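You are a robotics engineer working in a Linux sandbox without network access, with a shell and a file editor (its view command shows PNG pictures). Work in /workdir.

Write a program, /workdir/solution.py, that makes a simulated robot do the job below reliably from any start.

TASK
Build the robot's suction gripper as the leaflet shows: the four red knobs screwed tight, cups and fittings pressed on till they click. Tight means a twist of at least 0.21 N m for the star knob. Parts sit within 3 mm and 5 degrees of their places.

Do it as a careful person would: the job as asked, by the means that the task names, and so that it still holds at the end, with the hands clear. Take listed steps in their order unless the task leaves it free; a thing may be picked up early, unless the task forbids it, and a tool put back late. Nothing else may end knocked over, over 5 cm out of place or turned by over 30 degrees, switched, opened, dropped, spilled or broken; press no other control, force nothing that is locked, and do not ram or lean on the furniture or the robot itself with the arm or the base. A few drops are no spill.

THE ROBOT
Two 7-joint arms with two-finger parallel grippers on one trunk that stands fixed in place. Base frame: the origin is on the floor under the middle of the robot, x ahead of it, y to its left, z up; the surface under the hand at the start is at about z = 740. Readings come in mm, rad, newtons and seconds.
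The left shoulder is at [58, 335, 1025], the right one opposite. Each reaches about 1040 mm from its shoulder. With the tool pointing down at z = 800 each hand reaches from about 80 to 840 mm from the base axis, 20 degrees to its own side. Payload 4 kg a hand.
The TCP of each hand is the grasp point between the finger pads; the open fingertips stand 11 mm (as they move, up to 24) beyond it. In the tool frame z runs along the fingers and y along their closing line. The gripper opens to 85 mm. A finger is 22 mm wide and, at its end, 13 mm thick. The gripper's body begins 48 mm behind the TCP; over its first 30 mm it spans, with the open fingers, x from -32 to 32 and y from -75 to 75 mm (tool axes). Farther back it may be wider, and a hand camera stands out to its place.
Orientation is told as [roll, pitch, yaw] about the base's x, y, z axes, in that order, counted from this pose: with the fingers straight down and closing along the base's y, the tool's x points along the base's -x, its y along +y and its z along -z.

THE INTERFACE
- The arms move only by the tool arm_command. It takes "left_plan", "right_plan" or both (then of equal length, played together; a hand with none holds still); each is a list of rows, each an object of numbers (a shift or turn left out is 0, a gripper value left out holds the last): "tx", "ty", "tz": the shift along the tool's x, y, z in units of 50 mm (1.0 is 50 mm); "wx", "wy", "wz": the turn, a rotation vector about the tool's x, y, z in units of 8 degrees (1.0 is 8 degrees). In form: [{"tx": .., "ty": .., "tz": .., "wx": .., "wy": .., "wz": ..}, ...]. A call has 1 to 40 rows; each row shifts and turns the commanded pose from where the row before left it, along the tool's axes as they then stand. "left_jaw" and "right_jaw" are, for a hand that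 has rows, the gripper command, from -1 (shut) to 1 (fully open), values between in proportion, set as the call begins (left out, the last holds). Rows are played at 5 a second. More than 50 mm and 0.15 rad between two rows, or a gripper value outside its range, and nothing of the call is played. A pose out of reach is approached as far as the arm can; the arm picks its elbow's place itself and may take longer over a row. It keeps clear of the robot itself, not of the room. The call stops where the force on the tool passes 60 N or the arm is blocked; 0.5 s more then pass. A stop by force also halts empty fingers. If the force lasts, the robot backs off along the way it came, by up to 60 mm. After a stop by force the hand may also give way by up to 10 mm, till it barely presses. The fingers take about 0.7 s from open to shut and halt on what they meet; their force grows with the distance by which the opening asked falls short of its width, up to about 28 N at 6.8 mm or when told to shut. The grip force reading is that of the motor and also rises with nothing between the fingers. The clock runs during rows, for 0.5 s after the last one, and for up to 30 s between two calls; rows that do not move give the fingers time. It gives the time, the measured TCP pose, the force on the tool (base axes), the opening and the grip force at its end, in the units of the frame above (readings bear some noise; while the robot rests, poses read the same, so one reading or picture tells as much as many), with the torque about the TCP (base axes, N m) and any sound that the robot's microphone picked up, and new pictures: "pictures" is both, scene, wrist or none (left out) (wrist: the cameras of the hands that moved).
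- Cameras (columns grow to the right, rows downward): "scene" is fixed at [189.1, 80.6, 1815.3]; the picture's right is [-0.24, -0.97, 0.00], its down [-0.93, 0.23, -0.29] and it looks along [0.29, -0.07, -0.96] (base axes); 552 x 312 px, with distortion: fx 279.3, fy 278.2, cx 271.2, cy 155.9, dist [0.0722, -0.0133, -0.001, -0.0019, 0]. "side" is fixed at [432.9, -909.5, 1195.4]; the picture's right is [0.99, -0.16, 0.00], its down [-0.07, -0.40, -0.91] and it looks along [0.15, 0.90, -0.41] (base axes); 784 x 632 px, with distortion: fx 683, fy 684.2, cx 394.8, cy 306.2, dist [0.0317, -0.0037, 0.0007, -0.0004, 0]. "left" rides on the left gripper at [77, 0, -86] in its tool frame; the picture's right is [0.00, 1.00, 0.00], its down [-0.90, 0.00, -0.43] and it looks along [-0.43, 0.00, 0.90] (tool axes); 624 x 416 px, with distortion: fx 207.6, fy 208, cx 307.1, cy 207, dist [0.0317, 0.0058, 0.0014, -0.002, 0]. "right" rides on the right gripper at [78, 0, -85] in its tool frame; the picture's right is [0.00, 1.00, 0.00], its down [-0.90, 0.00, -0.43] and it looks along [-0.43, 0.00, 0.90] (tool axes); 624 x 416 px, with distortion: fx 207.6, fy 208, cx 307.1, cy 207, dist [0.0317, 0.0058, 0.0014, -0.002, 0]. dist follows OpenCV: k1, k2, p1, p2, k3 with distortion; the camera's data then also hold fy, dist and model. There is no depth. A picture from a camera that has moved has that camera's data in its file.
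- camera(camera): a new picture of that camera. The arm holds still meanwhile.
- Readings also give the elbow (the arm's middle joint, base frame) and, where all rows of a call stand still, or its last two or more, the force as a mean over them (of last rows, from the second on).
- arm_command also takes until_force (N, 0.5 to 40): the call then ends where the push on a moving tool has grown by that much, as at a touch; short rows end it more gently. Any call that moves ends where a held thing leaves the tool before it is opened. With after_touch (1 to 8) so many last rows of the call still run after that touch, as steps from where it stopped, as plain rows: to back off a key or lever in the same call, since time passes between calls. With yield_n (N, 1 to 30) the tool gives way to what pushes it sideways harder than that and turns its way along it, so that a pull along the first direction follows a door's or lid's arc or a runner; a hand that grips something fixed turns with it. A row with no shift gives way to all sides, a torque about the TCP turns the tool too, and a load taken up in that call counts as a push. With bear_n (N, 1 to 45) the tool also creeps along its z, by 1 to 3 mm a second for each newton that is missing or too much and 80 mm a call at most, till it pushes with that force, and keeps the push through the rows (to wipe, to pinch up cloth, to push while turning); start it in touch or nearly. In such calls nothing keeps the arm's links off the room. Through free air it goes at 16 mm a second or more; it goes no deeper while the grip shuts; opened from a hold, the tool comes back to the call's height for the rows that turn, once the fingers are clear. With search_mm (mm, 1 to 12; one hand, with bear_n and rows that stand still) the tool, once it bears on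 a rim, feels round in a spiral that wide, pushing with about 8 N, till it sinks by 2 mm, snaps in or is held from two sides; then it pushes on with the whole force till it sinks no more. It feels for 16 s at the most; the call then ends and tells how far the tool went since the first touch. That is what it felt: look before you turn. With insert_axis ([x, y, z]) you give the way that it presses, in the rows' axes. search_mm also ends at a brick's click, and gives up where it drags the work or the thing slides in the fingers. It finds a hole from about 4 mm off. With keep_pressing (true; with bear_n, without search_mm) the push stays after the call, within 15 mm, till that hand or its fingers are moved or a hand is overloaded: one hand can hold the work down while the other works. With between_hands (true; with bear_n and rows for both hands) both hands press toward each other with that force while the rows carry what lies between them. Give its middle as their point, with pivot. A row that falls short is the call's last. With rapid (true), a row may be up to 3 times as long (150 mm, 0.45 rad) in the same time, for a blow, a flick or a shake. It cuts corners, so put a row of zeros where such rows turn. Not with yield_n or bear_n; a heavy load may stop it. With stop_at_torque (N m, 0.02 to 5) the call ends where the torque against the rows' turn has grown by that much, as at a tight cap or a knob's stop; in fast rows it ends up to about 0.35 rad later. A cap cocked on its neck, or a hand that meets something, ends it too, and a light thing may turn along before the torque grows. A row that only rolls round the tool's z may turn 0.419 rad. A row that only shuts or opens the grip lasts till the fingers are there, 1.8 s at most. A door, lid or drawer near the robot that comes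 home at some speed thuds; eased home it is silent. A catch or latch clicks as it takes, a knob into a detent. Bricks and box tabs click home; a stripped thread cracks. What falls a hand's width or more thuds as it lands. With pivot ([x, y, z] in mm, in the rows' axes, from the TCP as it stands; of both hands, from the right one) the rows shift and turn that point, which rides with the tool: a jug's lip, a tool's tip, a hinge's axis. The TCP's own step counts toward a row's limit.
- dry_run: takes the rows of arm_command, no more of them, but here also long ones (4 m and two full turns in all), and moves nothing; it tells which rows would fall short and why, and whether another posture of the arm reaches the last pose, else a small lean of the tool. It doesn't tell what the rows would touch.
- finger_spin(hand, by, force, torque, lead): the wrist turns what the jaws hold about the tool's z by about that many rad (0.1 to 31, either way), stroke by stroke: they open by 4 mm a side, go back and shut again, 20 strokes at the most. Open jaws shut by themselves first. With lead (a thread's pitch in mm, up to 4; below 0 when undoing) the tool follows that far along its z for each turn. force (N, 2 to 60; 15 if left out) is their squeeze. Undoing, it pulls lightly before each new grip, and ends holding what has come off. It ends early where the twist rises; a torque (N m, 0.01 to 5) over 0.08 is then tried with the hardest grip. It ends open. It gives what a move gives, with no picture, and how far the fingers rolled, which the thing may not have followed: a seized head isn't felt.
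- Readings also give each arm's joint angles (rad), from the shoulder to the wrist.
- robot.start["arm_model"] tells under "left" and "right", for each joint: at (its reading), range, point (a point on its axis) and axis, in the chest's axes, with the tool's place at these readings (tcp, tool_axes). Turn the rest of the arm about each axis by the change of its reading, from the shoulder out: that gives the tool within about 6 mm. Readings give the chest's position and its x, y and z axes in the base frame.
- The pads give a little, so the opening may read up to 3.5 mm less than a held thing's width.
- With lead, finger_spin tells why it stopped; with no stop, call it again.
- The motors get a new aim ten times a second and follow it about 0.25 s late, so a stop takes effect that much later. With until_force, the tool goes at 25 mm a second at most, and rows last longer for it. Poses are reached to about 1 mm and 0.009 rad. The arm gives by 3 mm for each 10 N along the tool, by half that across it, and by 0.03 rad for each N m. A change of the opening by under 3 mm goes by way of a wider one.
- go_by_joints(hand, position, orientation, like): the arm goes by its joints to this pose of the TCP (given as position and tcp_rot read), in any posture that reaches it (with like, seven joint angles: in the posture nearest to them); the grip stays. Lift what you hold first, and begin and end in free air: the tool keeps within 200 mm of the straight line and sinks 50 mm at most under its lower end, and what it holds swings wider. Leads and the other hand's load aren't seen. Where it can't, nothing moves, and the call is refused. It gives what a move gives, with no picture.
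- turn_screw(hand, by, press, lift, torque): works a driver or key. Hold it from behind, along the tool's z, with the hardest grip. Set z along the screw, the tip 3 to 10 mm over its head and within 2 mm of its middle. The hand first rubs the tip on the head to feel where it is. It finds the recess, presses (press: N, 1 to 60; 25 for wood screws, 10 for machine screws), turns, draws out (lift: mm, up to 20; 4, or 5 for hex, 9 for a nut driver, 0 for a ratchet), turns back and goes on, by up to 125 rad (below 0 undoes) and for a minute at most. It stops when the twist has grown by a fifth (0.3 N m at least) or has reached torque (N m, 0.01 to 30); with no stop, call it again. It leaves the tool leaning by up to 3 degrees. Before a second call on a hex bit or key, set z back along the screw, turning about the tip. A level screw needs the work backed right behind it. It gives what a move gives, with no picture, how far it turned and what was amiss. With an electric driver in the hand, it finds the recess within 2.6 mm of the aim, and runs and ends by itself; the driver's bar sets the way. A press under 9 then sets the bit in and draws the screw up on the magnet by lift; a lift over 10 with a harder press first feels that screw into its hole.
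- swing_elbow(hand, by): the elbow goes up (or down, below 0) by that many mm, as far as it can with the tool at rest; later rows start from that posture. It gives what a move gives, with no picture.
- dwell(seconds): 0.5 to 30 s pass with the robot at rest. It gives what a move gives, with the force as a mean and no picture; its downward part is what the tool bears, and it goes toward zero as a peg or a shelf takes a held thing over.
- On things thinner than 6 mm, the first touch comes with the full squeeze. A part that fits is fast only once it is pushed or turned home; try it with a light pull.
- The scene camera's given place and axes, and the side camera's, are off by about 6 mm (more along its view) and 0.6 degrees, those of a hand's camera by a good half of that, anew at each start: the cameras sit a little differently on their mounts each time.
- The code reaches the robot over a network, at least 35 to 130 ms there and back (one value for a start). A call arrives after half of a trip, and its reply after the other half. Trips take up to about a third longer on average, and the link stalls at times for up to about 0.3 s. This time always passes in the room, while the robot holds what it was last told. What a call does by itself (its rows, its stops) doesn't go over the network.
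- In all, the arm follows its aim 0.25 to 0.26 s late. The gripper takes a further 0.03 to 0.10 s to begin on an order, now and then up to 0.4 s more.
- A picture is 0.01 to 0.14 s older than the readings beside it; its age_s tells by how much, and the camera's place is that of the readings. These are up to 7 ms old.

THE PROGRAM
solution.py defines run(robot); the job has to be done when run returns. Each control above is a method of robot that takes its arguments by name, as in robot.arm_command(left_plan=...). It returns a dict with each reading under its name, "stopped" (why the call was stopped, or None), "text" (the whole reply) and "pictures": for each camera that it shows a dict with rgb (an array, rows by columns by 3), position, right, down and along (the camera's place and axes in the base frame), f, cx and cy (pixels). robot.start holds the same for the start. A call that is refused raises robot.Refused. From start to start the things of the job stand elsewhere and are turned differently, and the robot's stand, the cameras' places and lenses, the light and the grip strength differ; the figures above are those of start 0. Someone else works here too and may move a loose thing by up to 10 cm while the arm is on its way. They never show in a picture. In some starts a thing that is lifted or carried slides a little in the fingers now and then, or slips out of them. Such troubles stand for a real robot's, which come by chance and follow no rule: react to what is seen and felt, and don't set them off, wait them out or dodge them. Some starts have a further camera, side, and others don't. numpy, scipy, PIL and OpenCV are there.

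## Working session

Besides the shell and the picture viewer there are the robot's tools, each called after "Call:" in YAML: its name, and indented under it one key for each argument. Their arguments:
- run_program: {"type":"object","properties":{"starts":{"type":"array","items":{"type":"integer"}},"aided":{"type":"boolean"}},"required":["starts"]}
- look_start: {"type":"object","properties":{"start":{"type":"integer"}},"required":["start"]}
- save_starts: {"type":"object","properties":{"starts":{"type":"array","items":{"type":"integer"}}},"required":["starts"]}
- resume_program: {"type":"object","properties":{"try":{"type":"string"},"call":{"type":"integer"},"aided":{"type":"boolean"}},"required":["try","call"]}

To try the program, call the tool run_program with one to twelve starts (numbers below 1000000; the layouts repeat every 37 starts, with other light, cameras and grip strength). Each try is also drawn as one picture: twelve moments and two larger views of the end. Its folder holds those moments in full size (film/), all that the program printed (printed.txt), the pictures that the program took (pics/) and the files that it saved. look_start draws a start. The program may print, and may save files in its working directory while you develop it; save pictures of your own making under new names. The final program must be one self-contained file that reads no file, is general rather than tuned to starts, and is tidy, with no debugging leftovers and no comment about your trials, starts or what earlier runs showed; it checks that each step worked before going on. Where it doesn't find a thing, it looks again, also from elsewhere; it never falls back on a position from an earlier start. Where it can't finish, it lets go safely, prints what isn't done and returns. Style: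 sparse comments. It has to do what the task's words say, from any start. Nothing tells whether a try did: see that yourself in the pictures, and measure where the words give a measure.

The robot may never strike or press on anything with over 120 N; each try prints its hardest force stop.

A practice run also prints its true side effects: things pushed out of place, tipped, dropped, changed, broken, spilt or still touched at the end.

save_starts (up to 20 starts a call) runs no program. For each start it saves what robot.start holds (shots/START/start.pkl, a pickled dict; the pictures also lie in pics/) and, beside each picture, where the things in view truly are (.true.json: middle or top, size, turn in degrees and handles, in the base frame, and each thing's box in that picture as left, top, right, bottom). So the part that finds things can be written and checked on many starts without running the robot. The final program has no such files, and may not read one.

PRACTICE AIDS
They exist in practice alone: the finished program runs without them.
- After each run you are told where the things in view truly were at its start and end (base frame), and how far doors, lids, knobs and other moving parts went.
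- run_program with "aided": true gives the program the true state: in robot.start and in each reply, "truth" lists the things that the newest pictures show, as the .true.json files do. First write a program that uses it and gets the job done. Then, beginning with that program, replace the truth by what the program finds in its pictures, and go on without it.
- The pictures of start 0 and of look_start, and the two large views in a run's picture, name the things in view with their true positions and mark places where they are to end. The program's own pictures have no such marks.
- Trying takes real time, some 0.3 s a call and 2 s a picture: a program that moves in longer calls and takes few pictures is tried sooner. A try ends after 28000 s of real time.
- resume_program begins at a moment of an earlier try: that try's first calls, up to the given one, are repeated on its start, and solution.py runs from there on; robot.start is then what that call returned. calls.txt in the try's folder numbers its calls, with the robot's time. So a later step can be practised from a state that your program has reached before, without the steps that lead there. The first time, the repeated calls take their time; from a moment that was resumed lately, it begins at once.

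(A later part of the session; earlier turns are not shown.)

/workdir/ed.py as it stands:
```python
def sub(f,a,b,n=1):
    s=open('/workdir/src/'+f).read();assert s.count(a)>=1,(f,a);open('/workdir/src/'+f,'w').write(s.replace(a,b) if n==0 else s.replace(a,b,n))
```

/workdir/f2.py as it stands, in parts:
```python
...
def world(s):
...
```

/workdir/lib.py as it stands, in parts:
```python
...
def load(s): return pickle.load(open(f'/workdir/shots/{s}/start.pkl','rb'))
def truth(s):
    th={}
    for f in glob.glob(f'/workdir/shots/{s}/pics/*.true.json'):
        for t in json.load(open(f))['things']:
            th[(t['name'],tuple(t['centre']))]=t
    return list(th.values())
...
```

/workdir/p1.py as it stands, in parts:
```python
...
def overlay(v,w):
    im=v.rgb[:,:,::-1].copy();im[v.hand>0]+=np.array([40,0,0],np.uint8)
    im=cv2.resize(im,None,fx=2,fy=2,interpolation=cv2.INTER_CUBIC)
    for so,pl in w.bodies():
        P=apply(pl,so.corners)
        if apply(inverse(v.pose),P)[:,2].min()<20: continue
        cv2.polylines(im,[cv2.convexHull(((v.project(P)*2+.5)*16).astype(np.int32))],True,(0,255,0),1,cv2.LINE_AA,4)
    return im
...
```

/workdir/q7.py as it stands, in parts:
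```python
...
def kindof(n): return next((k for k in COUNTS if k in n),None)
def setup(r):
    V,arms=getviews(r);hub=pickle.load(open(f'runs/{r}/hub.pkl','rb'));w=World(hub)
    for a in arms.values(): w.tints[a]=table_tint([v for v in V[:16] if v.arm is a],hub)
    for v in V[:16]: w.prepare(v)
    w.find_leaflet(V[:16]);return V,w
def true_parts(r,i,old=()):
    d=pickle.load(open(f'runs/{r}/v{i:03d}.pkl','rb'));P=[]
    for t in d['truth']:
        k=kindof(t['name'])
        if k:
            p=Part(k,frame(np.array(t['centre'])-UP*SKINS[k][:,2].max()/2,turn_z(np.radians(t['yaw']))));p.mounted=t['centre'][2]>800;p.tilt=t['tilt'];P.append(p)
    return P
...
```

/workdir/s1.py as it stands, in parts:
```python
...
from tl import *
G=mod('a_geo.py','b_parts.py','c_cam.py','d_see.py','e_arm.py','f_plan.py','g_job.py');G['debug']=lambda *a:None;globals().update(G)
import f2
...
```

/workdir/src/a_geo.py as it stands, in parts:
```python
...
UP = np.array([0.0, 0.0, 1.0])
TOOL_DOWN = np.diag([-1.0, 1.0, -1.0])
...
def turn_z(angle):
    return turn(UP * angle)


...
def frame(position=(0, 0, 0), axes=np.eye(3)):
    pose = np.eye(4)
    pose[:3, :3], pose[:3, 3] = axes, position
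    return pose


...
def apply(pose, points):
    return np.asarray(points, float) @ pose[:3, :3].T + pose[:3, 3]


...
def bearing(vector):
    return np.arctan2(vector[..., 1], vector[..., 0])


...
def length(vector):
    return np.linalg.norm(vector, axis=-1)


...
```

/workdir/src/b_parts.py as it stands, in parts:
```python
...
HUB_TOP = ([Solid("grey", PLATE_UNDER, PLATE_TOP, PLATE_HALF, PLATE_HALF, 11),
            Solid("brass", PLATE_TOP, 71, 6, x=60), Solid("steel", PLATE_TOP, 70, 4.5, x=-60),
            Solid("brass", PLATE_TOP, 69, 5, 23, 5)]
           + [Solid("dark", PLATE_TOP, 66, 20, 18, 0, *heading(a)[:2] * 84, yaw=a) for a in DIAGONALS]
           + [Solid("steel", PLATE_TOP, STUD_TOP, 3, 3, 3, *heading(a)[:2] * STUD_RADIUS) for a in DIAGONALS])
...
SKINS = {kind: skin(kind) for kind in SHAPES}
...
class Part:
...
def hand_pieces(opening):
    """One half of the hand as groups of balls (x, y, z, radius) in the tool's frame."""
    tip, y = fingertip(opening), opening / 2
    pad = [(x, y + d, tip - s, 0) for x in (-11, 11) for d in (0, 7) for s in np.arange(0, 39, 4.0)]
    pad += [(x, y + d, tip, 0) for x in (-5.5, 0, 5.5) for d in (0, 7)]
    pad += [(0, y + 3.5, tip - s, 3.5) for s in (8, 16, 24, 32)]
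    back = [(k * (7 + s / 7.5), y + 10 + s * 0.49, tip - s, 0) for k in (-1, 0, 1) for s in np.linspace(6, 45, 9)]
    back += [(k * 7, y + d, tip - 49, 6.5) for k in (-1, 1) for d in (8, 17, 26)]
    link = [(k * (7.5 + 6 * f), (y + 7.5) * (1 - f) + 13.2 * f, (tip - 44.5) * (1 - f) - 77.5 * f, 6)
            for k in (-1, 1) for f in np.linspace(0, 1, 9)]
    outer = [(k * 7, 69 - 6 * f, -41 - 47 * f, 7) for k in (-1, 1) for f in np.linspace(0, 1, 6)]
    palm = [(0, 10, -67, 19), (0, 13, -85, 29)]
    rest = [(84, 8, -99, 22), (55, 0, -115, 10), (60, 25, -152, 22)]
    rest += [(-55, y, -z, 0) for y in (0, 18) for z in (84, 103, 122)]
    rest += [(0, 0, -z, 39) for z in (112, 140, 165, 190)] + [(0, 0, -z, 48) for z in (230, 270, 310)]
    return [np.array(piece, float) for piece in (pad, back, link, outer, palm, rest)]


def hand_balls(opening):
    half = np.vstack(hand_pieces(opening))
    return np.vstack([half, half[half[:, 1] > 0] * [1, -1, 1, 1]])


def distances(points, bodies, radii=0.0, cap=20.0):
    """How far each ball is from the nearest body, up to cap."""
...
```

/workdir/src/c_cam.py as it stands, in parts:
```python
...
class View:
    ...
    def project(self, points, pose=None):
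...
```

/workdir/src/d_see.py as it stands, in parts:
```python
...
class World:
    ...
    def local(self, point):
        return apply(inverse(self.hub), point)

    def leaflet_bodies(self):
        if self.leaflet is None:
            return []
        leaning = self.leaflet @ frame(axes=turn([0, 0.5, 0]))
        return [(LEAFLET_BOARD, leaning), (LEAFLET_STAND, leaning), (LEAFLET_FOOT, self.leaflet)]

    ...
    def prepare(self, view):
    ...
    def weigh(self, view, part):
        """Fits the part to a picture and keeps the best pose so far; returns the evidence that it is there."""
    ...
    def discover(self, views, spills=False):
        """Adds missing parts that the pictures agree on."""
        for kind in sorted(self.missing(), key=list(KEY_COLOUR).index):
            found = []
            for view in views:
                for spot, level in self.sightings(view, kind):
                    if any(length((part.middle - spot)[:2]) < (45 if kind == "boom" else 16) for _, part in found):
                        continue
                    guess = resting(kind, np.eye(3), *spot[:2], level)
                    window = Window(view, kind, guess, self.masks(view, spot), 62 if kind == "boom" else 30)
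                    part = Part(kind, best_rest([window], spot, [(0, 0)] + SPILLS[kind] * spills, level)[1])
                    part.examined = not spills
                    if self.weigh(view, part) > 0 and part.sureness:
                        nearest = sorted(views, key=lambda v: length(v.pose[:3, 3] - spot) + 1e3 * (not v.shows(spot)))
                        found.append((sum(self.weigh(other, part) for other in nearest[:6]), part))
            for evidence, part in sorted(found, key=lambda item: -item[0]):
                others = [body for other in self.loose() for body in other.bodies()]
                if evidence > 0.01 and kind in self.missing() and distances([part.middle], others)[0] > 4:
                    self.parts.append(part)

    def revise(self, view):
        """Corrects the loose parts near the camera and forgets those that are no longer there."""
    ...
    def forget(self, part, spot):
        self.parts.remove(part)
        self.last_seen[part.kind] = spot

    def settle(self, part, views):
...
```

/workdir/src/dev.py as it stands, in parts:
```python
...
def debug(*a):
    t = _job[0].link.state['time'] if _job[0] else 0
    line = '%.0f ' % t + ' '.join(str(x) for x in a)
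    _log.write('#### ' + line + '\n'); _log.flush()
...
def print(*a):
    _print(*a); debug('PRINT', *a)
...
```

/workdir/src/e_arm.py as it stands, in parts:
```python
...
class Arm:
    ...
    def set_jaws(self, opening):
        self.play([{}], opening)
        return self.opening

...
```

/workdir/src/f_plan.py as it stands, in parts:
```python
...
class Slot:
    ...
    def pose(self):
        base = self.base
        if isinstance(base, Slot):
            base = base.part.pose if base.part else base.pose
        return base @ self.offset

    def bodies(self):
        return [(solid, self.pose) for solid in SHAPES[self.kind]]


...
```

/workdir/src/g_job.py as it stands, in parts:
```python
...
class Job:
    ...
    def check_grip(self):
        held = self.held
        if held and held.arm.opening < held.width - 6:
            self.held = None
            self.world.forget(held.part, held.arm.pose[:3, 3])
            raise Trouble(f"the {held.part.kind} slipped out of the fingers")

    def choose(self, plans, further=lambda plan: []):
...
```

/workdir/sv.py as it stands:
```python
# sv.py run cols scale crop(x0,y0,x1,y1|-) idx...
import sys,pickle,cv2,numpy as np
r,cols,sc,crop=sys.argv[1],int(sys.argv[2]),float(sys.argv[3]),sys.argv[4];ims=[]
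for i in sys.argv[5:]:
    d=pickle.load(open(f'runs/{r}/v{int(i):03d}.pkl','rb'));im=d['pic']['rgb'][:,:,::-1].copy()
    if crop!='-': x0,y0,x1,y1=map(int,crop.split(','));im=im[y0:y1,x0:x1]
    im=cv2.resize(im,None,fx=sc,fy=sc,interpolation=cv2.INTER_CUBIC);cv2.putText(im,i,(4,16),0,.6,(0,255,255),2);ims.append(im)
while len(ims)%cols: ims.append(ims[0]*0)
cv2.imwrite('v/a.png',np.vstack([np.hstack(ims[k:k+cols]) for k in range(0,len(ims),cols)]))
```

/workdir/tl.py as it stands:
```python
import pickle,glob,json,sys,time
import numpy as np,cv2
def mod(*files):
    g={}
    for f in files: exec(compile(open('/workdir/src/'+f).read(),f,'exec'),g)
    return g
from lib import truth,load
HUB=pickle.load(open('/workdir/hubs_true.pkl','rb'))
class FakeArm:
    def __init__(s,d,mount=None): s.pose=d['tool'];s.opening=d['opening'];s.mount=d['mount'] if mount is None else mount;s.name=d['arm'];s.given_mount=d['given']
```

Call:
run_program:
  starts: [22,35,16,21,4,29]
  aided: true

```text
start 22: the program ran to its end; ended at 443 s after 204 calls; force stops 0; side effects: none; picture: runs/020_start22/film.png
truly, at the start (base frame, mm): gripper boom middle [378.0, 66.0, 755.0], turned 133.0 degrees; gripper boom middle [414.0, 222.0, 755.0], turned -115.0 degrees; gripper boom middle [760.0, 300.0, 755.0], turned -147.0 degrees; gripper boom middle [430.0, 479.0, 755.0], turned -128.0 degrees; star knob middle [533.0, 455.0, 750.0], turned 2.0 degrees; bellows cup middle [346.0, -122.0, 755.0], turned -55.0 degrees; star knob middle [591.0, -3.0, 750.0], turned -91.0 degrees; bellows cup middle [727.0, -210.0, 755.0], turned 27.0 degrees; star knob middle [678.0, -27.0, 750.0], turned -91.0 degrees; bellows cup middle [454.0, -84.0, 755.0], turned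 -91.0 degrees; star knob middle [727.0, 48.0, 750.0], turned 104.0 degrees; bellows cup middle [445.0, -377.0, 755.0], turned 65.0 degrees; vacuum filter middle [723.0, -73.0, 761.0], turned -87.0 degrees; vacuum ejector middle [447.0, -272.0, 760.0], turned -146.0 degrees; exhaust silencer middle [591.0, -150.0, 759.0], turned -91.0 degrees; panel sensor middle [683.0, -344.0, 763.0], turned 105.0 degrees
truly, at the end (base frame, mm): gripper boom middle [576.0, 276.0, 755.0], turned 150.0 degrees; gripper boom middle [399.0, 251.0, 755.0], turned 15.0 degrees; gripper boom middle [760.0, 300.0, 755.0], turned -147.0 degrees; gripper boom middle [430.0, 479.0, 755.0], turned -128.0 degrees; star knob middle [533.0, 455.0, 750.0], turned 2.0 degrees; bellows cup middle [346.0, -122.0, 755.0], turned -55.0 degrees; star knob middle [676.0, 173.0, 750.0], turned -75.0 degrees; bellows cup middle [727.0, -210.0, 755.0], turned 27.0 degrees; star knob middle [678.0, -27.0, 750.0], turned -91.0 degrees; bellows cup middle [577.0, -251.0, 755.0], turned -137.0 degrees; star knob middle [726.0, 101.0, 750.0], turned 105.0 degrees; bellows cup middle [445.0, -377.0, 755.0], turned 65.0 degrees; vacuum filter middle [723.0, -73.0, 761.0], turned -87.0 degrees; vacuum ejector middle [447.0, -272.0, 760.0], turned -146.0 degrees; exhaust silencer middle [591.0, -150.0, 759.0], turned -91.0 degrees; panel sensor middle [683.0, -344.0, 763.0], turned 105.0 degrees
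the boom was not gripped; trying again.
ror('stop at first mount')
SystemError: stop at first mount

real 763 sim 443 cpu 80

start 35: the program ran to its end; ended at 359 s after 155 calls; force stops 0; side effects: none; picture: runs/020_start35/film.png
truly, at the start (base frame, mm): gripper boom middle [477.0, -18.0, 755.0], turned 18.0 degrees; gripper boom middle [663.0, 267.0, 755.0], turned 19.0 degrees; gripper boom middle [478.0, 311.0, 755.0], turned 83.0 degrees; gripper boom middle [528.0, 127.0, 755.0], turned -14.0 degrees; star knob middle [512.0, 207.0, 750.0], turned -45.0 degrees; bellows cup middle [740.0, -376.0, 755.0], turned 151.0 degrees; star knob middle [422.0, -278.0, 750.0], turned 95.0 degrees; bellows cup middle [672.0, -288.0, 755.0], turned -50.0 degrees; star knob middle [605.0, 53.0, 750.0], turned 45.0 degrees; bellows cup middle [539.0, -288.0, 755.0], turned -139.0 degrees; star knob middle [665.0, 176.0, 750.0], turned 123.0 degrees; bellows cup middle [637.0, -426.0, 755.0], turned 42.0 degrees; vacuum filter middle [655.0, -58.0, 761.0], turned -83.0 degrees; vacuum ejector middle [464.0, -448.0, 760.0], turned -40.0 degrees; exhaust silencer middle [629.0, -189.0, 759.0], turned 13.0 degrees; panel sensor middle [425.0, -341.0, 763.0], turned 6.0 degrees
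truly, at the end (base frame, mm): gripper boom middle [479.0, -600.0, 755.0], turned 15.0 degrees; gripper boom middle [663.0, 267.0, 755.0], turned 19.0 degrees; gripper boom middle [478.0, 311.0, 755.0], turned 83.0 degrees; gripper boom middle [528.0, 127.0, 755.0], turned -14.0 degrees; star knob middle [512.0, 207.0, 750.0], turned -45.0 degrees; bellows cup middle [740.0, -376.0, 755.0], turned 151.0 degrees; star knob middle [422.0, -278.0, 750.0], turned 95.0 degrees; bellows cup middle [551.0, -401.0, 755.0], turned -50.0 degrees; star knob middle [605.0, 53.0, 750.0], turned 45.0 degrees; bellows cup middle [539.0, -288.0, 755.0], turned -139.0 degrees; star knob middle [665.0, 176.0, 750.0], turned 123.0 degrees; bellows cup middle [637.0, -426.0, 755.0], turned 42.0 degrees; vacuum filter middle [700.0, 48.0, 761.0], turned -53.0 degrees; vacuum ejector middle [464.0, -448.0, 760.0], turned -40.0 degrees; exhaust silencer middle [629.0, -189.0, 759.0], turned 13.0 degrees; panel sensor middle [425.0, -341.0, 763.0], turned 6.0 degrees
the silencer cannot be got at; trying again.
the silencer cannot be got at; trying again.
the silencer cannot be got at; trying again.
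the silencer cannot be got at; trying again.
ror('stop at first mount')
SystemError: stop at first mount

real 574 sim 359 cpu 60

start 16: the program ran to its end; ended at 423 s after 203 calls; force stops 0; side effects: none; picture: runs/020_start16/film.png
truly, at the start (base frame, mm): gripper boom middle [677.0, 254.0, 755.0], turned 101.0 degrees; gripper boom middle [756.0, -17.0, 755.0], turned -28.0 degrees; gripper boom middle [577.0, 285.0, 755.0], turned 5.0 degrees; gripper boom middle [655.0, 88.0, 755.0], turned 10.0 degrees; star knob middle [606.0, 156.0, 750.0], turned -173.0 degrees; bellows cup middle [502.0, -399.0, 755.0], turned -154.0 degrees; star knob middle [679.0, 155.0, 750.0], turned 25.0 degrees; bellows cup middle [695.0, -95.0, 755.0], turned 72.0 degrees; star knob middle [731.0, -208.0, 750.0], turned -22.0 degrees; bellows cup middle [494.0, -482.0, 755.0], turned 114.0 degrees; star knob middle [798.0, -97.0, 750.0], turned -25.0 degrees; bellows cup middle [781.0, -273.0, 755.0], turned 117.0 degrees; vacuum filter middle [809.0, -165.0, 761.0], turned -14.0 degrees; vacuum ejector middle [770.0, -392.0, 760.0], turned 67.0 degrees; exhaust silencer middle [538.0, -265.0, 759.0], turned -28.0 degrees; panel sensor middle [554.0, -559.0, 763.0], turned 59.0 degrees
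truly, at the end (base frame, mm): gripper boom middle [733.0, 341.0, 755.0], turned 135.0 degrees; gripper boom middle [826.0, 174.0, 755.0], turned -15.0 degrees; gripper boom middle [577.0, 285.0, 755.0], turned 5.0 degrees; gripper boom middle [648.0, -475.0, 755.0], turned -30.0 degrees; star knob middle [606.0, 156.0, 750.0], turned -173.0 degrees; bellows cup middle [502.0, -399.0, 755.0], turned -154.0 degrees; star knob middle [679.0, 155.0, 750.0], turned 25.0 degrees; bellows cup middle [501.0, 126.0, 755.0], turned 91.0 degrees; star knob middle [601.0, -350.0, 750.0], turned -16.0 degrees; bellows cup middle [494.0, -482.0, 755.0], turned 114.0 degrees; star knob middle [699.0, -324.0, 750.0], turned -31.0 degrees; bellows cup middle [781.0, -273.0, 755.0], turned 117.0 degrees; vacuum filter middle [809.0, -165.0, 761.0], turned -14.0 degrees; vacuum ejector middle [770.0, -392.0, 760.0], turned 67.0 degrees; exhaust silencer middle [538.0, -265.0, 759.0], turned -28.0 degrees; panel sensor middle [554.0, -559.0, 763.0], turned 59.0 degrees
ror('stop at first mount')
SystemError: stop at first mount

real 740 sim 423 cpu 77

start 21: the program ran to its end; ended at 577 s after 276 calls; force stops 0; side effects: none; picture: runs/020_start21/film.png
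truly, at the start (base frame, mm): gripper boom middle [522.0, 350.0, 755.0], turned 131.0 degrees; gripper boom middle [597.0, 474.0, 755.0], turned -155.0 degrees; gripper boom middle [775.0, 77.0, 755.0], turned 79.0 degrees; gripper boom middle [672.0, 234.0, 755.0], turned -78.0 degrees; star knob middle [770.0, 233.0, 750.0], turned -61.0 degrees; bellows cup middle [703.0, 8.0, 755.0], turned 82.0 degrees; star knob middle [547.0, 245.0, 750.0], turned 170.0 degrees; bellows cup middle [668.0, -394.0, 755.0], turned 151.0 degrees; star knob middle [780.0, -67.0, 750.0], turned -66.0 degrees; bellows cup middle [537.0, -56.0, 755.0], turned 162.0 degrees; star knob middle [706.0, 108.0, 750.0], turned 112.0 degrees; bellows cup middle [634.0, -145.0, 755.0], turned -30.0 degrees; vacuum filter middle [518.0, -267.0, 761.0], turned -127.0 degrees; vacuum ejector middle [458.0, -134.0, 760.0], turned 74.0 degrees; exhaust silencer middle [479.0, -22.0, 759.0], turned -108.0 degrees; panel sensor middle [584.0, -243.0, 763.0], turned 61.0 degrees
truly, at the end (base frame, mm): gripper boom middle [522.0, 350.0, 755.0], turned 131.0 degrees; gripper boom middle [649.0, 399.0, 755.0], turned 120.0 degrees; gripper boom middle [824.0, 351.0, 755.0], turned 136.0 degrees; gripper boom middle [523.0, 524.0, 755.0], turned -46.0 degrees; star knob middle [770.0, 233.0, 750.0], turned -61.0 degrees; bellows cup middle [701.0, -298.0, 755.0], turned 87.0 degrees; star knob middle [547.0, 245.0, 750.0], turned 170.0 degrees; bellows cup middle [668.0, -394.0, 755.0], turned 151.0 degrees; star knob middle [752.0, -199.0, 750.0], turned -61.0 degrees; bellows cup middle [478.0, -351.0, 755.0], turned 139.0 degrees; star knob middle [449.0, 176.0, 750.0], turned 135.0 degrees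; bellows cup middle [775.0, -401.0, 755.0], turned -61.0 degrees; vacuum filter middle [518.0, -267.0, 761.0], turned -127.0 degrees; vacuum ejector middle [458.0, -134.0, 760.0], turned 74.0 degrees; exhaust silencer middle [647.0, 225.0, 759.0], turned -93.0 degrees; panel sensor middle [584.0, -243.0, 763.0], turned 61.0 degrees
the cup slipped out of the fingers; trying again.
the arm was stopped on its way; trying again.
ror('stop at first mount')
SystemError: stop at first mount

real 955 sim 576 cpu 92

start 4: the program ran to its end; ended at 444 s after 208 calls; force stops 0; side effects: none; picture: runs/020_start4/film.png
truly, at the start (base frame, mm): gripper boom middle [577.0, 127.0, 755.0], turned 141.0 degrees; gripper boom middle [789.0, -14.0, 755.0], turned -92.0 degrees; gripper boom middle [657.0, 244.0, 755.0], turned 148.0 degrees; gripper boom middle [747.0, 107.0, 755.0], turned 11.0 degrees; star knob middle [705.0, -8.0, 750.0], turned -169.0 degrees; bellows cup middle [710.0, -455.0, 755.0], turned 3.0 degrees; star knob middle [468.0, -16.0, 750.0], turned 178.0 degrees; bellows cup middle [480.0, -415.0, 755.0], turned -151.0 degrees; star knob middle [518.0, -34.0, 750.0], turned 147.0 degrees; bellows cup middle [638.0, -359.0, 755.0], turned 114.0 degrees; star knob middle [716.0, -63.0, 750.0], turned -75.0 degrees; bellows cup middle [690.0, -294.0, 755.0], turned -78.0 degrees; vacuum filter middle [554.0, -305.0, 761.0], turned -71.0 degrees; vacuum ejector middle [537.0, -559.0, 760.0], turned -91.0 degrees; exhaust silencer middle [474.0, -111.0, 759.0], turned 99.0 degrees; panel sensor middle [734.0, -195.0, 763.0], turned 132.0 degrees
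truly, at the end (base frame, mm): gripper boom middle [775.0, -575.0, 755.0], turned -15.0 degrees; gripper boom middle [800.0, -276.0, 755.0], turned -135.0 degrees; gripper boom middle [657.0, 244.0, 755.0], turned 148.0 degrees; gripper boom middle [800.0, 300.0, 755.0], turned -15.0 degrees; star knob middle [450.0, 125.0, 750.0], turned -149.0 degrees; bellows cup middle [710.0, -455.0, 755.0], turned 3.0 degrees; star knob middle [468.0, -16.0, 750.0], turned 178.0 degrees; bellows cup middle [480.0, -415.0, 755.0], turned -151.0 degrees; star knob middle [452.0, -227.0, 750.0], turned 116.0 degrees; bellows cup middle [638.0, -359.0, 755.0], turned 114.0 degrees; star knob middle [551.0, 175.0, 750.0], turned -30.0 degrees; bellows cup middle [690.0, -294.0, 755.0], turned -78.0 degrees; vacuum filter middle [554.0, -305.0, 761.0], turned -71.0 degrees; vacuum ejector middle [537.0, -559.0, 760.0], turned -91.0 degrees; exhaust silencer middle [474.0, -111.0, 759.0], turned 99.0 degrees; panel sensor middle [734.0, -195.0, 763.0], turned 132.0 degrees
the knob was not gripped; trying again.
ror('stop at first mount')
SystemError: stop at first mount

real 787 sim 444 cpu 77

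start 29: the program ran to its end; ended at 225 s after 88 calls; force stops 0; side effects: none; picture: runs/020_start29/film.png
truly, at the start (base frame, mm): gripper boom middle [276.0, 152.0, 755.0], turned -50.0 degrees; gripper boom middle [418.0, 341.0, 755.0], turned -79.0 degrees; gripper boom middle [571.0, 286.0, 755.0], turned 90.0 degrees; gripper boom middle [543.0, 92.0, 755.0], turned -17.0 degrees; star knob middle [343.0, 435.0, 750.0], turned 75.0 degrees; bellows cup middle [431.0, -222.0, 755.0], turned 47.0 degrees; star knob middle [420.0, 125.0, 750.0], turned 118.0 degrees; bellows cup middle [362.0, -137.0, 755.0], turned 23.0 degrees; star knob middle [582.0, -37.0, 750.0], turned 25.0 degrees; bellows cup middle [273.0, -18.0, 755.0], turned -49.0 degrees; star knob middle [500.0, 407.0, 750.0], turned 119.0 degrees; bellows cup middle [260.0, -130.0, 755.0], turned -145.0 degrees; vacuum filter middle [448.0, -123.0, 761.0], turned 179.0 degrees; vacuum ejector middle [335.0, -336.0, 760.0], turned 77.0 degrees; exhaust silencer middle [272.0, -192.0, 759.0], turned 174.0 degrees; panel sensor middle [341.0, -81.0, 763.0], turned -82.0 degrees
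truly, at the end (base frame, mm): gripper boom middle [276.0, 152.0, 755.0], turned -50.0 degrees; gripper boom middle [418.0, 341.0, 755.0], turned -79.0 degrees; gripper boom middle [571.0, 286.0, 755.0], turned 90.0 degrees; gripper boom middle [700.0, 400.0, 755.0], turned -15.0 degrees; star knob middle [343.0, 435.0, 750.0], turned 75.0 degrees; bellows cup middle [431.0, -222.0, 755.0], turned 47.0 degrees; star knob middle [420.0, 125.0, 750.0], turned 118.0 degrees; bellows cup middle [362.0, -137.0, 755.0], turned 23.0 degrees; star knob middle [582.0, -37.0, 750.0], turned 25.0 degrees; bellows cup middle [273.0, -18.0, 755.0], turned -49.0 degrees; star knob middle [500.0, 407.0, 750.0], turned 119.0 degrees; bellows cup middle [260.0, -130.0, 755.0], turned -145.0 degrees; vacuum filter middle [448.0, -123.0, 761.0], turned 179.0 degrees; vacuum ejector middle [335.0, -336.0, 760.0], turned 77.0 degrees; exhaust silencer middle [272.0, -192.0, 759.0], turned 174.0 degrees; panel sensor middle [252.0, -274.0, 763.0], turned -123.0 degrees
ror('stop at first mount')
SystemError: stop at first mount

real 394 sim 225 cpu 44
```

```bash
cd /workdir; cat > st.sh <<'E'
for r in "$@"; do echo "== $r"; grep '^####' runs/$r/log.txt | grep ' step \|PRINT\|settle\| pick ' | cut -c6- | sed -E 's/\[array.*//; s/blocked /b/; s/(\.[0-9])[0-9]+/\1/g; s/  +/ /g; s/\[0\. 0\. 0\.\]//; s/step [a-z]+ /> /; s/; trying again//' | cut -c1-90 | awk '/ pick /{printf " | %s %s %s/%s",$3,$4,$6,$8;next}{printf "\n%s",$0}END{print ""}' | tail -n +2 | head -${N:-40}; done
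E
sh st.sh $(ls runs | grep '^020')
```

```text
== 020_start16
154 > knob [188.2 4.1 10. ] b4 | knob right 1.1/20
179 > boom [145.5 83.4 9.4 ] b3 | boom left 2.2/20
213 > boom [ 71.4 328.1 9.4 ] b3 | boom left 1.0/0
244 > knob [ 121.1 -106.9 10. ] b2 | knob right 0.3/0
319 settle filter 2845.8 1562.8 2894.6 [0. 0. 1.] [0.0 0.0 1. ] 
319 > cup [84.5 5.7 15. ] b1 | boom right 5.6/14
394 settle cup 2672.9 1685.1 2676.8 [0. 0. 1.] [ 0.0 -0. 1. ] 
394 > cup [124.7 49.5 15. ] b1 | cup right 0.4/10
423 > boom [215.6 274.6 9.4 ] b0
423 PRINT ror('stop at first mount')
423 PRINT real 740 sim 423 cpu 77
== 020_start21
135 > knob [169.8 -67.2 10. ] b5 | knob right 1.1/20
170 > boom [164.0 76.4 9.4 ] b4 | boom left 6.0/20
207 > knob [ 96.5 106.9 10. ] b3 | knob left 0.8/0
238 > cup [92.6 7.6 15. ] b2 | boom left 3.2/14
310 settle cup 3029.2 2232.0 3031.9 [0. 0. 1.] [ 0.0 -0.0 1. ] 
310 > cup [118.3 1. 15. ] b2 | cup right 1.6/10
338 PRINT the cup slipped out of the fingers.
339 PRINT the arm was stopped on its way.
359 settle cup 2328.1 2328.1 2430.9 [0. 0.9 0.2] [-0.0 0.9 0.1] 
359 > cup [ 11.0 -187.5 15.5] b2 | cup right 0.4/0
388 > cup [ 9.8 -188.6 15.5] b2 | cup left 9.2/21
427 > cup [-72.9 -55.3 15. ] b1 | boom left 1.3/14
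511 settle cup 2659.5 2659.5 2714.9 [0. 0.9 0.2] [-0.1 0.9 0.2] 
511 > cup [-122.7 -61. 15.5] b1 | silencer left 1.4/10
540 > cup [-122.9 -60.7 15.5] b1 | cup right 5.4/38
576 > boom [215.2 350.7 9.4 ] b0
576 PRINT ror('stop at first mount')
576 PRINT real 955 sim 576 cpu 92
== 020_start22
141 > knob [217.2 47.7 10. ] b4 | knob left 1.2/10
170 > boom [-132.2 66.9 9.4 ] b3 | boom left 0.8/0
200 > cup [-56.5 -83.1 15. ] b2 | cup right 5.0/60
236 > knob [81.8 -3.4 10. ] b1 | boom left 3.2/0
263 PRINT the boom was not gripped.
291 settle boom 5354.4 3733.0 5377.7 [0. 0. 1.] [-0.0 -0.0 1. ] 
291 > knob [81.8 -3.4 10. ] b1 | boom left 3.2/0
368 settle knob 1392.4 1240.9 1401.8 [0. 0. 1.] [-0.0 -0.0 1. ] 
397 settle boom 6307.7 4101.9 6322.6 [0. 0. 1.] [-0. 0.0 1. ] 
416 settle filter 1488.7 787.9 1506.5 [0. 0. 1.] [ 0.0 -0.0 1. ] 
416 > knob [125.8 -44.7 10. ] b1 | knob left 0.3/0
443 > boom [ 65.3 275.9 9.4 ] b0
443 PRINT ror('stop at first mount')
443 PRINT real 763 sim 443 cpu 80
== 020_start29
143 > boom [132.9 91.4 9.4 ] b2 | boom left 0.7/0
176 > sensor [-67.5 -81.2 23.5 ] b1 | sensor left 6.3/60
225 > boom [160.2 287.6 9.4 ] b0
225 PRINT ror('stop at first mount')
225 PRINT real 394 sim 225 cpu 44
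== 020_start35
223 > silencer [ 333.7 -120.1 19. ] b4
230 PRINT the silencer cannot be got at.
230 > cup [ 109.9 -139.7 15. ] b4 | cup right 0.3/0
256 > boom [-81.8 131.0 9.4 ] b3 | boom right 1.6/0
290 > filter [93.1 93.3 21. ] b2 | filter left 1.9/20
323 > silencer [ 336.0 -120.0 19. ] b1
336 PRINT the silencer cannot be got at.
342 > silencer [ 336.0 -120.0 19. ] b1
349 PRINT the silencer cannot be got at.
349 > silencer [ 337.7 -117.8 19. ] b1
353 PRINT the silencer cannot be got at.
359 > boom [-28.1 277.8 9.4 ] b0
359 PRINT ror('stop at first mount')
359 PRINT real 574 sim 359 cpu 60
== 020_start4
138 > boom [181.7 35.5 9.4 ] b4 | boom right 6.1/20
177 > knob [106.5 -13.1 10. ] b3 | knob right 4.2/0
194 PRINT the knob was not gripped.
203 settle knob 1238.7 1111.3 1240.3 [0. 0. 1.] [0. 0. 1.] 
203 > knob [94.1 42.7 10. ] b3 | boom left 1.3/0
275 settle knob 1311.6 1204.4 1316.0 [0. 0. 1.] [0.0 0.0 1. ] 
275 > knob [124.4 46.1 10. ] b3 | knob right 1.9/10
312 > knob [-91.2 15.7 10. ] b2 | knob right 3.0/40
342 > knob [106.6 -12.5 10. ] b1 | boom right 4.1/14
416 settle knob 1373.4 1210.2 1379.5 [0. 0. 1.] [0. 0.0 1. ] 
416 > knob [124.7 4.4 10. ] b1 | knob right 1.2/10
444 > boom [ 45.6 295.6 9.4 ] b0
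444 PRINT ror('stop at first mount')
444 PRINT real 787 sim 444 cpu 77
```

```bash
cd /workdir; awk '$1=="####"&&$2>325&&$2<341 || $1>325 && $1<345{p=1;print;next} /^    \|/{if(p)print;next}{p=0}' runs/020_start21/log.txt | cut -c1-200 | grep -v 'every row'; echo; awk '$1=="####"&&$2>250&&$2<264 || $1>255 && $1<264{p=1;print;next} /^    \|/{if(p)print;next}{p=0}' runs/020_start22/log.txt | cut -c1-170| grep -v 'every row'; python q7.py 020_start16 020_start22 020_start35 020_start4 020_start21 | grep -v 'e 0\.'
```

```text
326.9 arm_co r n1 {} p[715.4, 1.1, 835.9] r[-0.002, 0.174, 3.138] F[-0.4, 0.1, 0.6] Tz0.02 w49.5 j[0.5, 1.1, 0.0, 0.7, 0.1, 1.2, -0.5] v37
329.4 arm_co r n5 {'until_force': 6} p[723.8, 0.8, 786.2] r[-0.002, 0.174, 3.138] F[-0.9, -0.1, -0.4] Tz-0.04 w49.5 j[0.5, 1.2, 0.0, 0.7, 0.1, 1.1, -0.5] v37
330.7 arm_co r n1 {'right_jaw': -1.0} p[723.5, 0.8, 787.4] r[-0.002, 0.174, 3.138] F[0.9, -0.3, 0.9] Tz0.0 w39.6 j[0.5, 1.2, 0.0, 0.7, 0.1, 1.1, -0.5] v37
331.7 arm_co r n2 {'pictures': 'wrist'} p[723.5, 0.8, 787.4] r[-0.002, 0.176, 3.138] F[-0.6, -0.2, 2.1] Tz-0.01 w39.6 j[0.5, 1.2, 0.0, 0.7, 0.1, 1.1, -0.5] v37
#### 332 in-hand cup match 0.99 [-0.03 -0.   -0.01] miss [ 1.2  -0.03  0.24]
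333.3 arm_co r n2 {'until_force': 8} p[724.0, 1.0, 807.1] r[-0.002, 0.174, 3.138] F[0.3, -0.1, -0.4] Tz0.01 w39.6 j[0.5, 1.2, 0.0, 0.6, 0.1, 1.2, -0.5] v38
337.6 arm_co r n14 {} p[671.6, -249.1, 812.2] r[-0.002, 0.174, 3.138] F[-0.4, 0.4, -0.4] Tz0.02 w0.0 j[0.1, 0.8, -0.0, 1.4, 0.1, 0.8, -0.2] v38
    | stopped in row 14 (right hand): the held thing left the tool; the commanded pose is now the measured one
#### 338 PRINT the cup slipped out of the fingers; trying again.
338.7 arm_co r n6 {} p[671.6, -249.2, 811.9] r[-0.002, 0.174, 3.138] F[-0.8, -0.2, -0.7] Tz-0.01 w0.0 j[0.1, 0.8, -0.0, 1.4, 0.1, 0.8, -0.2] v38
    | stopped in row 1 (right hand): the held thing left the tool; the commanded pose is now the measured one
#### 339 PRINT the arm was stopped on its way; trying again.
342.4 arm_co r n14 {} p[381.0, -636.0, 1089.9] r[0.005, 0.003, -2.752] F[0.2, -0.7, 0.4] Tz-0.02 w0.0 j[-0.8, 0.3, -0.1, 1.3, 0.0, 1.5, 1.1] v38

#### 251 pick boom left cost 3.2 lean 0 [0. 0. 0.]
255.3 arm_co l n1 {} p[395.6, 183.6, 819.5] r[0.0, 0.004, 1.14] F[0.2, -1.3, 0.0] Tz0.04 w36.3 j[-0.0, 0.6, -0.6, 2.1, 0.5, 0.6, 1.1] v31
257.9 arm_co l n5 {'until_force': 6} p[396.6, 185.3, 768.9] r[-0.002, 0.004, 1.14] F[0.1, -0.6, 0.6] Tz0.02 w36.3 j[0.1, 0.7, -0.5, 2.1, 0.6, 0.5, 1.0] v31
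259.1 arm_co l n1 {'left_jaw': -1.0} p[396.5, 185.3, 768.9] r[-0.002, 0.004, 1.14] F[0.9, -0.2, 0.2] Tz-0.03 w0.1 j[0.1, 0.7, -0.5, 2.1, 0.6, 0.5, 1.0] v31
260.3 arm_co l n1 {'left_jaw': -0.15} p[396.6, 185.3, 768.9] r[-0.002, 0.004, 1.14] F[-1.3, 0.0, 0.6] Tz-0.03 w35.9 j[0.1, 0.7, -0.5, 2.1, 0.6, 0.5, 1.0] v31
263.1 arm_co l n6 {'until_force': 6} p[397.0, 184.4, 823.9] r[-0.002, 0.004, 1.14] F[0.0, -0.4, 0.3] Tz0.0 w35.9 j[-0.0, 0.6, -0.6, 2.1, 0.5, 0.7, 1.1] v31
#### 263 PRINT the boom was not gripped; trying again.
020_start16 219
020_start22 228
020_start35 157
020_start4 184
020_start21 255
```

```bash
cd /workdir; cat > seg.sh <<'E'
# seg.sh run t0 t1 [width]
awk -v a=$2 -v b=$3 '$1=="####"{if($2>=a&&$2<=b)print;p=0;next} /^    \|/{if(p)print;next} $1>=a&&$1<=b{p=1;print;next}{p=0}' runs/$1/log.txt | grep -v 'every row' | sed -E 's/ arm_co//; s/; the commanded pose.*//; s/the force on the tool changed by as much as was asked/TOUCH/; s/\(left hand\)|\(right hand\)//; s/, /,/g; s/ j\[[^]]*\]//' | cut -c1-${4:-170}
E
sh seg.sh 020_start4 183 194; python - <<'E'
import pickle,numpy as np
for i in (29,30,31,32,33):
    d=pickle.load(open(f'/workdir/runs/020_start22/v{i:03d}.pkl','rb'))
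    print(i,d['tool'][:3,3].round(1),[(t['centre'],t['yaw']) for t in d['truth'] if 'boom' in t['name'] and np.linalg.norm(np.array(t['centre'])-[414,222,755])<130])
E
cat > q9.py <<'E'
from q7 import *
# negative evidence for parts that stood still, also where the truth does not list them
for r in sys.argv[1:]:
    V,w=setup(r);T=[true_parts(r,i) for i in range(len(V))];A=[Part(k,frame(np.array(t['centre'])-UP*SKINS[k][:,2].max()/2,turn_z(np.radians(t['yaw'])))) for t in truth(int(r.split('start')[1])%37) for k in [kindof(t['name'])] if k]
    for i,v in enumerate(V):
        if i<16 or (15<v.opening<45 and min(length(p.middle-v.tool[:3,3]) for p in T[i])<50): continue
        still=[p for p in A if any(length(q.middle-p.middle)<2 for P in T[i:] for q in P) and not any(length(q.middle-p.middle)<2 for q in T[i])]
        w.prepare(v);w.parts=T[i]+still
        for p in still:
            t=p.pose
            if length(p.middle-v.pose[:3,3])<330 and (e:=w.weigh(v,p))<-.03: print(r,i,p.kind,w.local(p.middle),'%.2f'%e,v.project(p.middle))
            p.pose=t
E
python q9.py 020_start16 020_start22
```

```text
183.4 r n2 {'pictures': 'wrist'} p[722.8,-62.0,841.0] r[0.002,-0.002,-3.128] F[-0.1,0.2,-0.4] Tz-0.03 w37.1 v22
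185.0 r n1 {} p[722.9,-63.1,827.8] r[0.002,0.0,-3.135] F[0.1,-0.9,0.3] Tz0.04 w37.1 v23
187.6 r n5 {'until_force': 6} p[724.5,-64.7,781.0] r[-0.002,0.002,-3.138] F[2.8,0.2,2.5] Tz-0.08 w37.1 v23
189.0 r n1 {'right_jaw': -1.0} p[726.0,-69.8,787.4] r[0.005,0.007,-3.133] F[-0.7,-7.8,11.0] Tz0.06 w0.3 v23
190.6 r n1 {'right_jaw': -0.13} p[725.9,-69.7,786.6] r[0.005,0.007,-3.133] F[0.6,0.1,-0.7] Tz0.0 w37.0 v23
193.6 r n6 {'until_force': 6} p[723.6,-63.8,831.4] r[-0.005,0.0,-3.133] F[0.1,-0.6,-0.1] Tz0.03 w37.0 v23
#### 194 PRINT the knob was not gripped; trying again.
29 [ 528.7 -300.9  800.1] [([414.0, 222.0, 755.0], -115.0)]
30 [391.9 181.  838.3] [([414.0, 222.0, 755.0], -115.0)]
31 [419.3 210.  823.9] [([463.0, 298.0, 755.0], -113.0)]
32 [403.2 179.  814.6] [([463.0, 298.0, 755.0], -113.0)]
33 [394.6 195.6 847.5] [([463.0, 298.0, 755.0], -113.0)]
```

```bash
cd /workdir; python sv.py 020_start4 2 1.1 - 22 23; cat > q10.py <<'E'
from q7 import *
r,i=sys.argv[1],int(sys.argv[2]);V,w=setup(r);w.parts=true_parts(r,i);print('leaflet',w.leaflet[:3,3],np.degrees(bearing(w.leaflet[:3,0])))
x=list(map(float,sys.argv[3:]));T=frame(x[:3],Rotation.from_euler('xyz',x[3:6]).as_matrix()@TOOL_DOWN)
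for n,B in [('hub',[(s,w.hub) for s in HUB_TOP]),('leaflet',w.leaflet_bodies())]+[(p.kind,p.bodies()) for p in w.parts]:
    b=hand_balls(x[6]);d=distances(apply(T,b[:,:3]),B,b[:,3],40.)
    if d.min()<25: print(n,d.min().round(1),b[d.argmin()])
E
python q10.py 020_start4 22 724.5 -64.7 781 0 0 -3.138 37; grep -n ' 18[0-9]\.' runs/020_start4/calls.txt
```

```text
leaflet [ 889.9 -150.7  740. ] 5.910540716266461
hub 6.1 [ -7.5 -26.  -21.5   6. ]
knob 14.9 [ -8.4 -33.8  12.1   0. ]
knob 3.1 [-11.  -18.5  23.    0. ]
66:66 181.4 s arm_command
67:67 182.4 s arm_command
68:68 183.4 s arm_command
69:69 185.0 s arm_command
70:70 187.6 s arm_command
71:71 189.0 s arm_command
```

View /workdir/v/a.png

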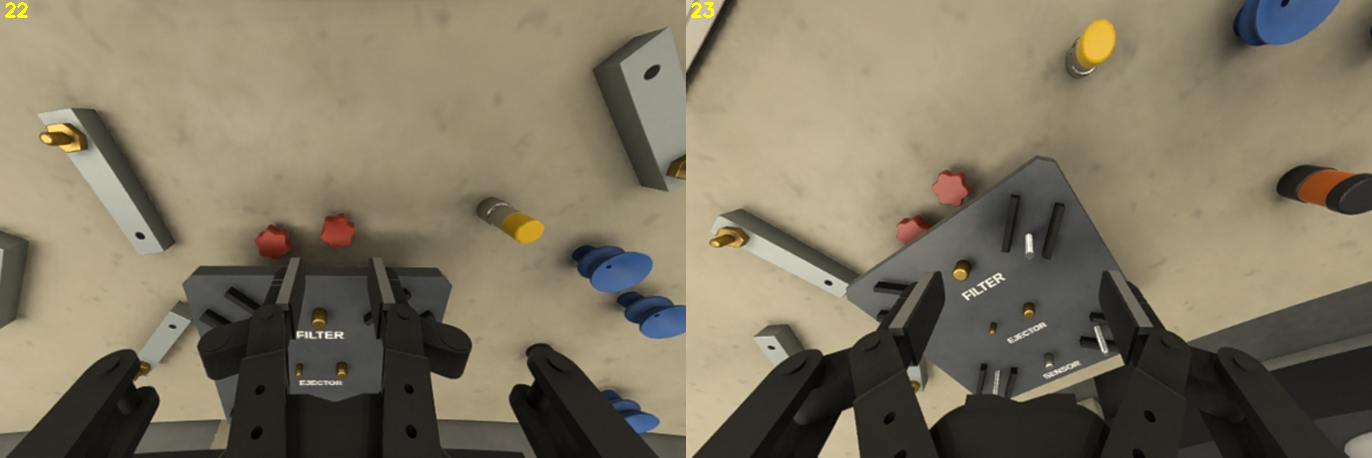

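```bash
cd /workdir; python - <<'E'
from ed import sub
sub('b_parts.py',"(k * (7.5 + 6 * f), (y + 7.5)","(k * 14, (y + 7.5)")
sub('g_job.py',"""            self.held = None
            self.world.forget(held.part, held.arm.pose[:3, 3])
""","""            self.held = None
            held.arm.set_jaws(held.opening)
            self.world.forget(held.part, held.arm.pose[:3, 3])
""")
sub('d_see.py',"""        self.parts.remove(part)
""","""        self.parts.remove(part)
        debug("PRINT forget", part.kind, self.local(part.middle))
""")
sub('d_see.py',"""                    self.parts.append(part)
""","""                    self.parts.append(part)
                    if len(views) == 1: debug("PRINT found", part.kind, self.local(part.middle), "%.2f" % evidence)
""")
E
sed -i "s/^def mod(\*files):/def mod(*files):\n    import builtins;builtins.debug=lambda *a:None/" tl.py
cat > q11.py <<'E'
from q7 import *
r=sys.argv[1];V,w=setup(r);w.parts=[Part(k,frame(np.array(t['centre'])-UP*SKINS[k][:,2].max()/2,turn_z(np.radians(t['yaw'])))) for t in truth(int(r.split('start')[1])%37) for k in [kindof(t['name'])] if k]
print('leaflet',w.local(w.leaflet[:3,3]),np.degrees(bearing(w.leaflet[:3,0])),len(V))
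I=list(map(int,sys.argv[2:]));ims=[cv2.resize(overlay(w.prepare(V[i]),w),None,fx=.42,fy=.42,interpolation=cv2.INTER_AREA) for i in I]
for i,im in zip(I,ims): cv2.putText(im,str(i),(4,16),0,.6,(0,255,255),2)
while len(ims)%3: ims.append(ims[0]*0)
cv2.imwrite('v/a.png',np.vstack([np.hstack(ims[k:k+3]) for k in range(0,len(ims),3)]))
E
python q11.py 020_start35 11 16 17 18 19 20 21 22 23; grep -c pictures runs/020_start35/log.txt; sh seg.sh 020_start35 100 223 | grep pictures | cut -c1-10,30-100
```

```text
leaflet [210. 105.   0.] -4.167590619599651 41
41
104.8 l n2t'} p[583.1,-48.5,1046.1] r[-0.002,0.004,1.572] F[-0.9,-0.6,-0.3] Tz-0.
107.7 l n2t'} p[634.6,116.6,1047.0] r[-0.004,-0.005,1.581] F[0.1,0.0,1.2] Tz-0.04
110.9 l n2t'} p[640.0,334.9,1040.2] r[0.007,0.0,1.58] F[0.2,0.5,-0.3] Tz-0.01 w85
141.5 r n2t'} p[461.9,-4.8,845.5] r[-0.061,-0.555,-0.201] F[-0.3,-0.3,0.3] Tz-0.0
153.0 r n2t'} p[706.5,-176.5,833.3] r[0.005,-0.349,2.046] F[0.5,0.0,0.1] Tz-0.01 
158.7 r n2t'} p[620.3,-303.3,818.8] r[0.365,-0.497,1.073] F[-0.4,0.7,0.8] Tz-0.01
171.6 r n2t'} p[585.6,-36.9,844.6] r[0.044,-0.245,-0.99] F[0.4,0.2,-0.7] Tz0.01 w
182.5 l n2t'} p[929.3,334.9,863.5] r[-0.343,-0.632,0.801] F[0.1,0.0,-0.5] Tz-0.02
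193.4 r n2t'} p[894.4,-511.0,867.3] r[0.417,-0.424,-1.328] F[0.0,-0.7,-0.4] Tz0.0
204.1 l n2t'} p[608.1,442.1,869.3] r[0.014,-0.665,-1.461] F[0.4,-0.4,-0.4] Tz-0.0
218.0 r n2t'} p[422.0,-740.8,852.0] r[0.22,-0.55,-0.058] F[0.1,-0.7,1.0] Tz-0.01 
```

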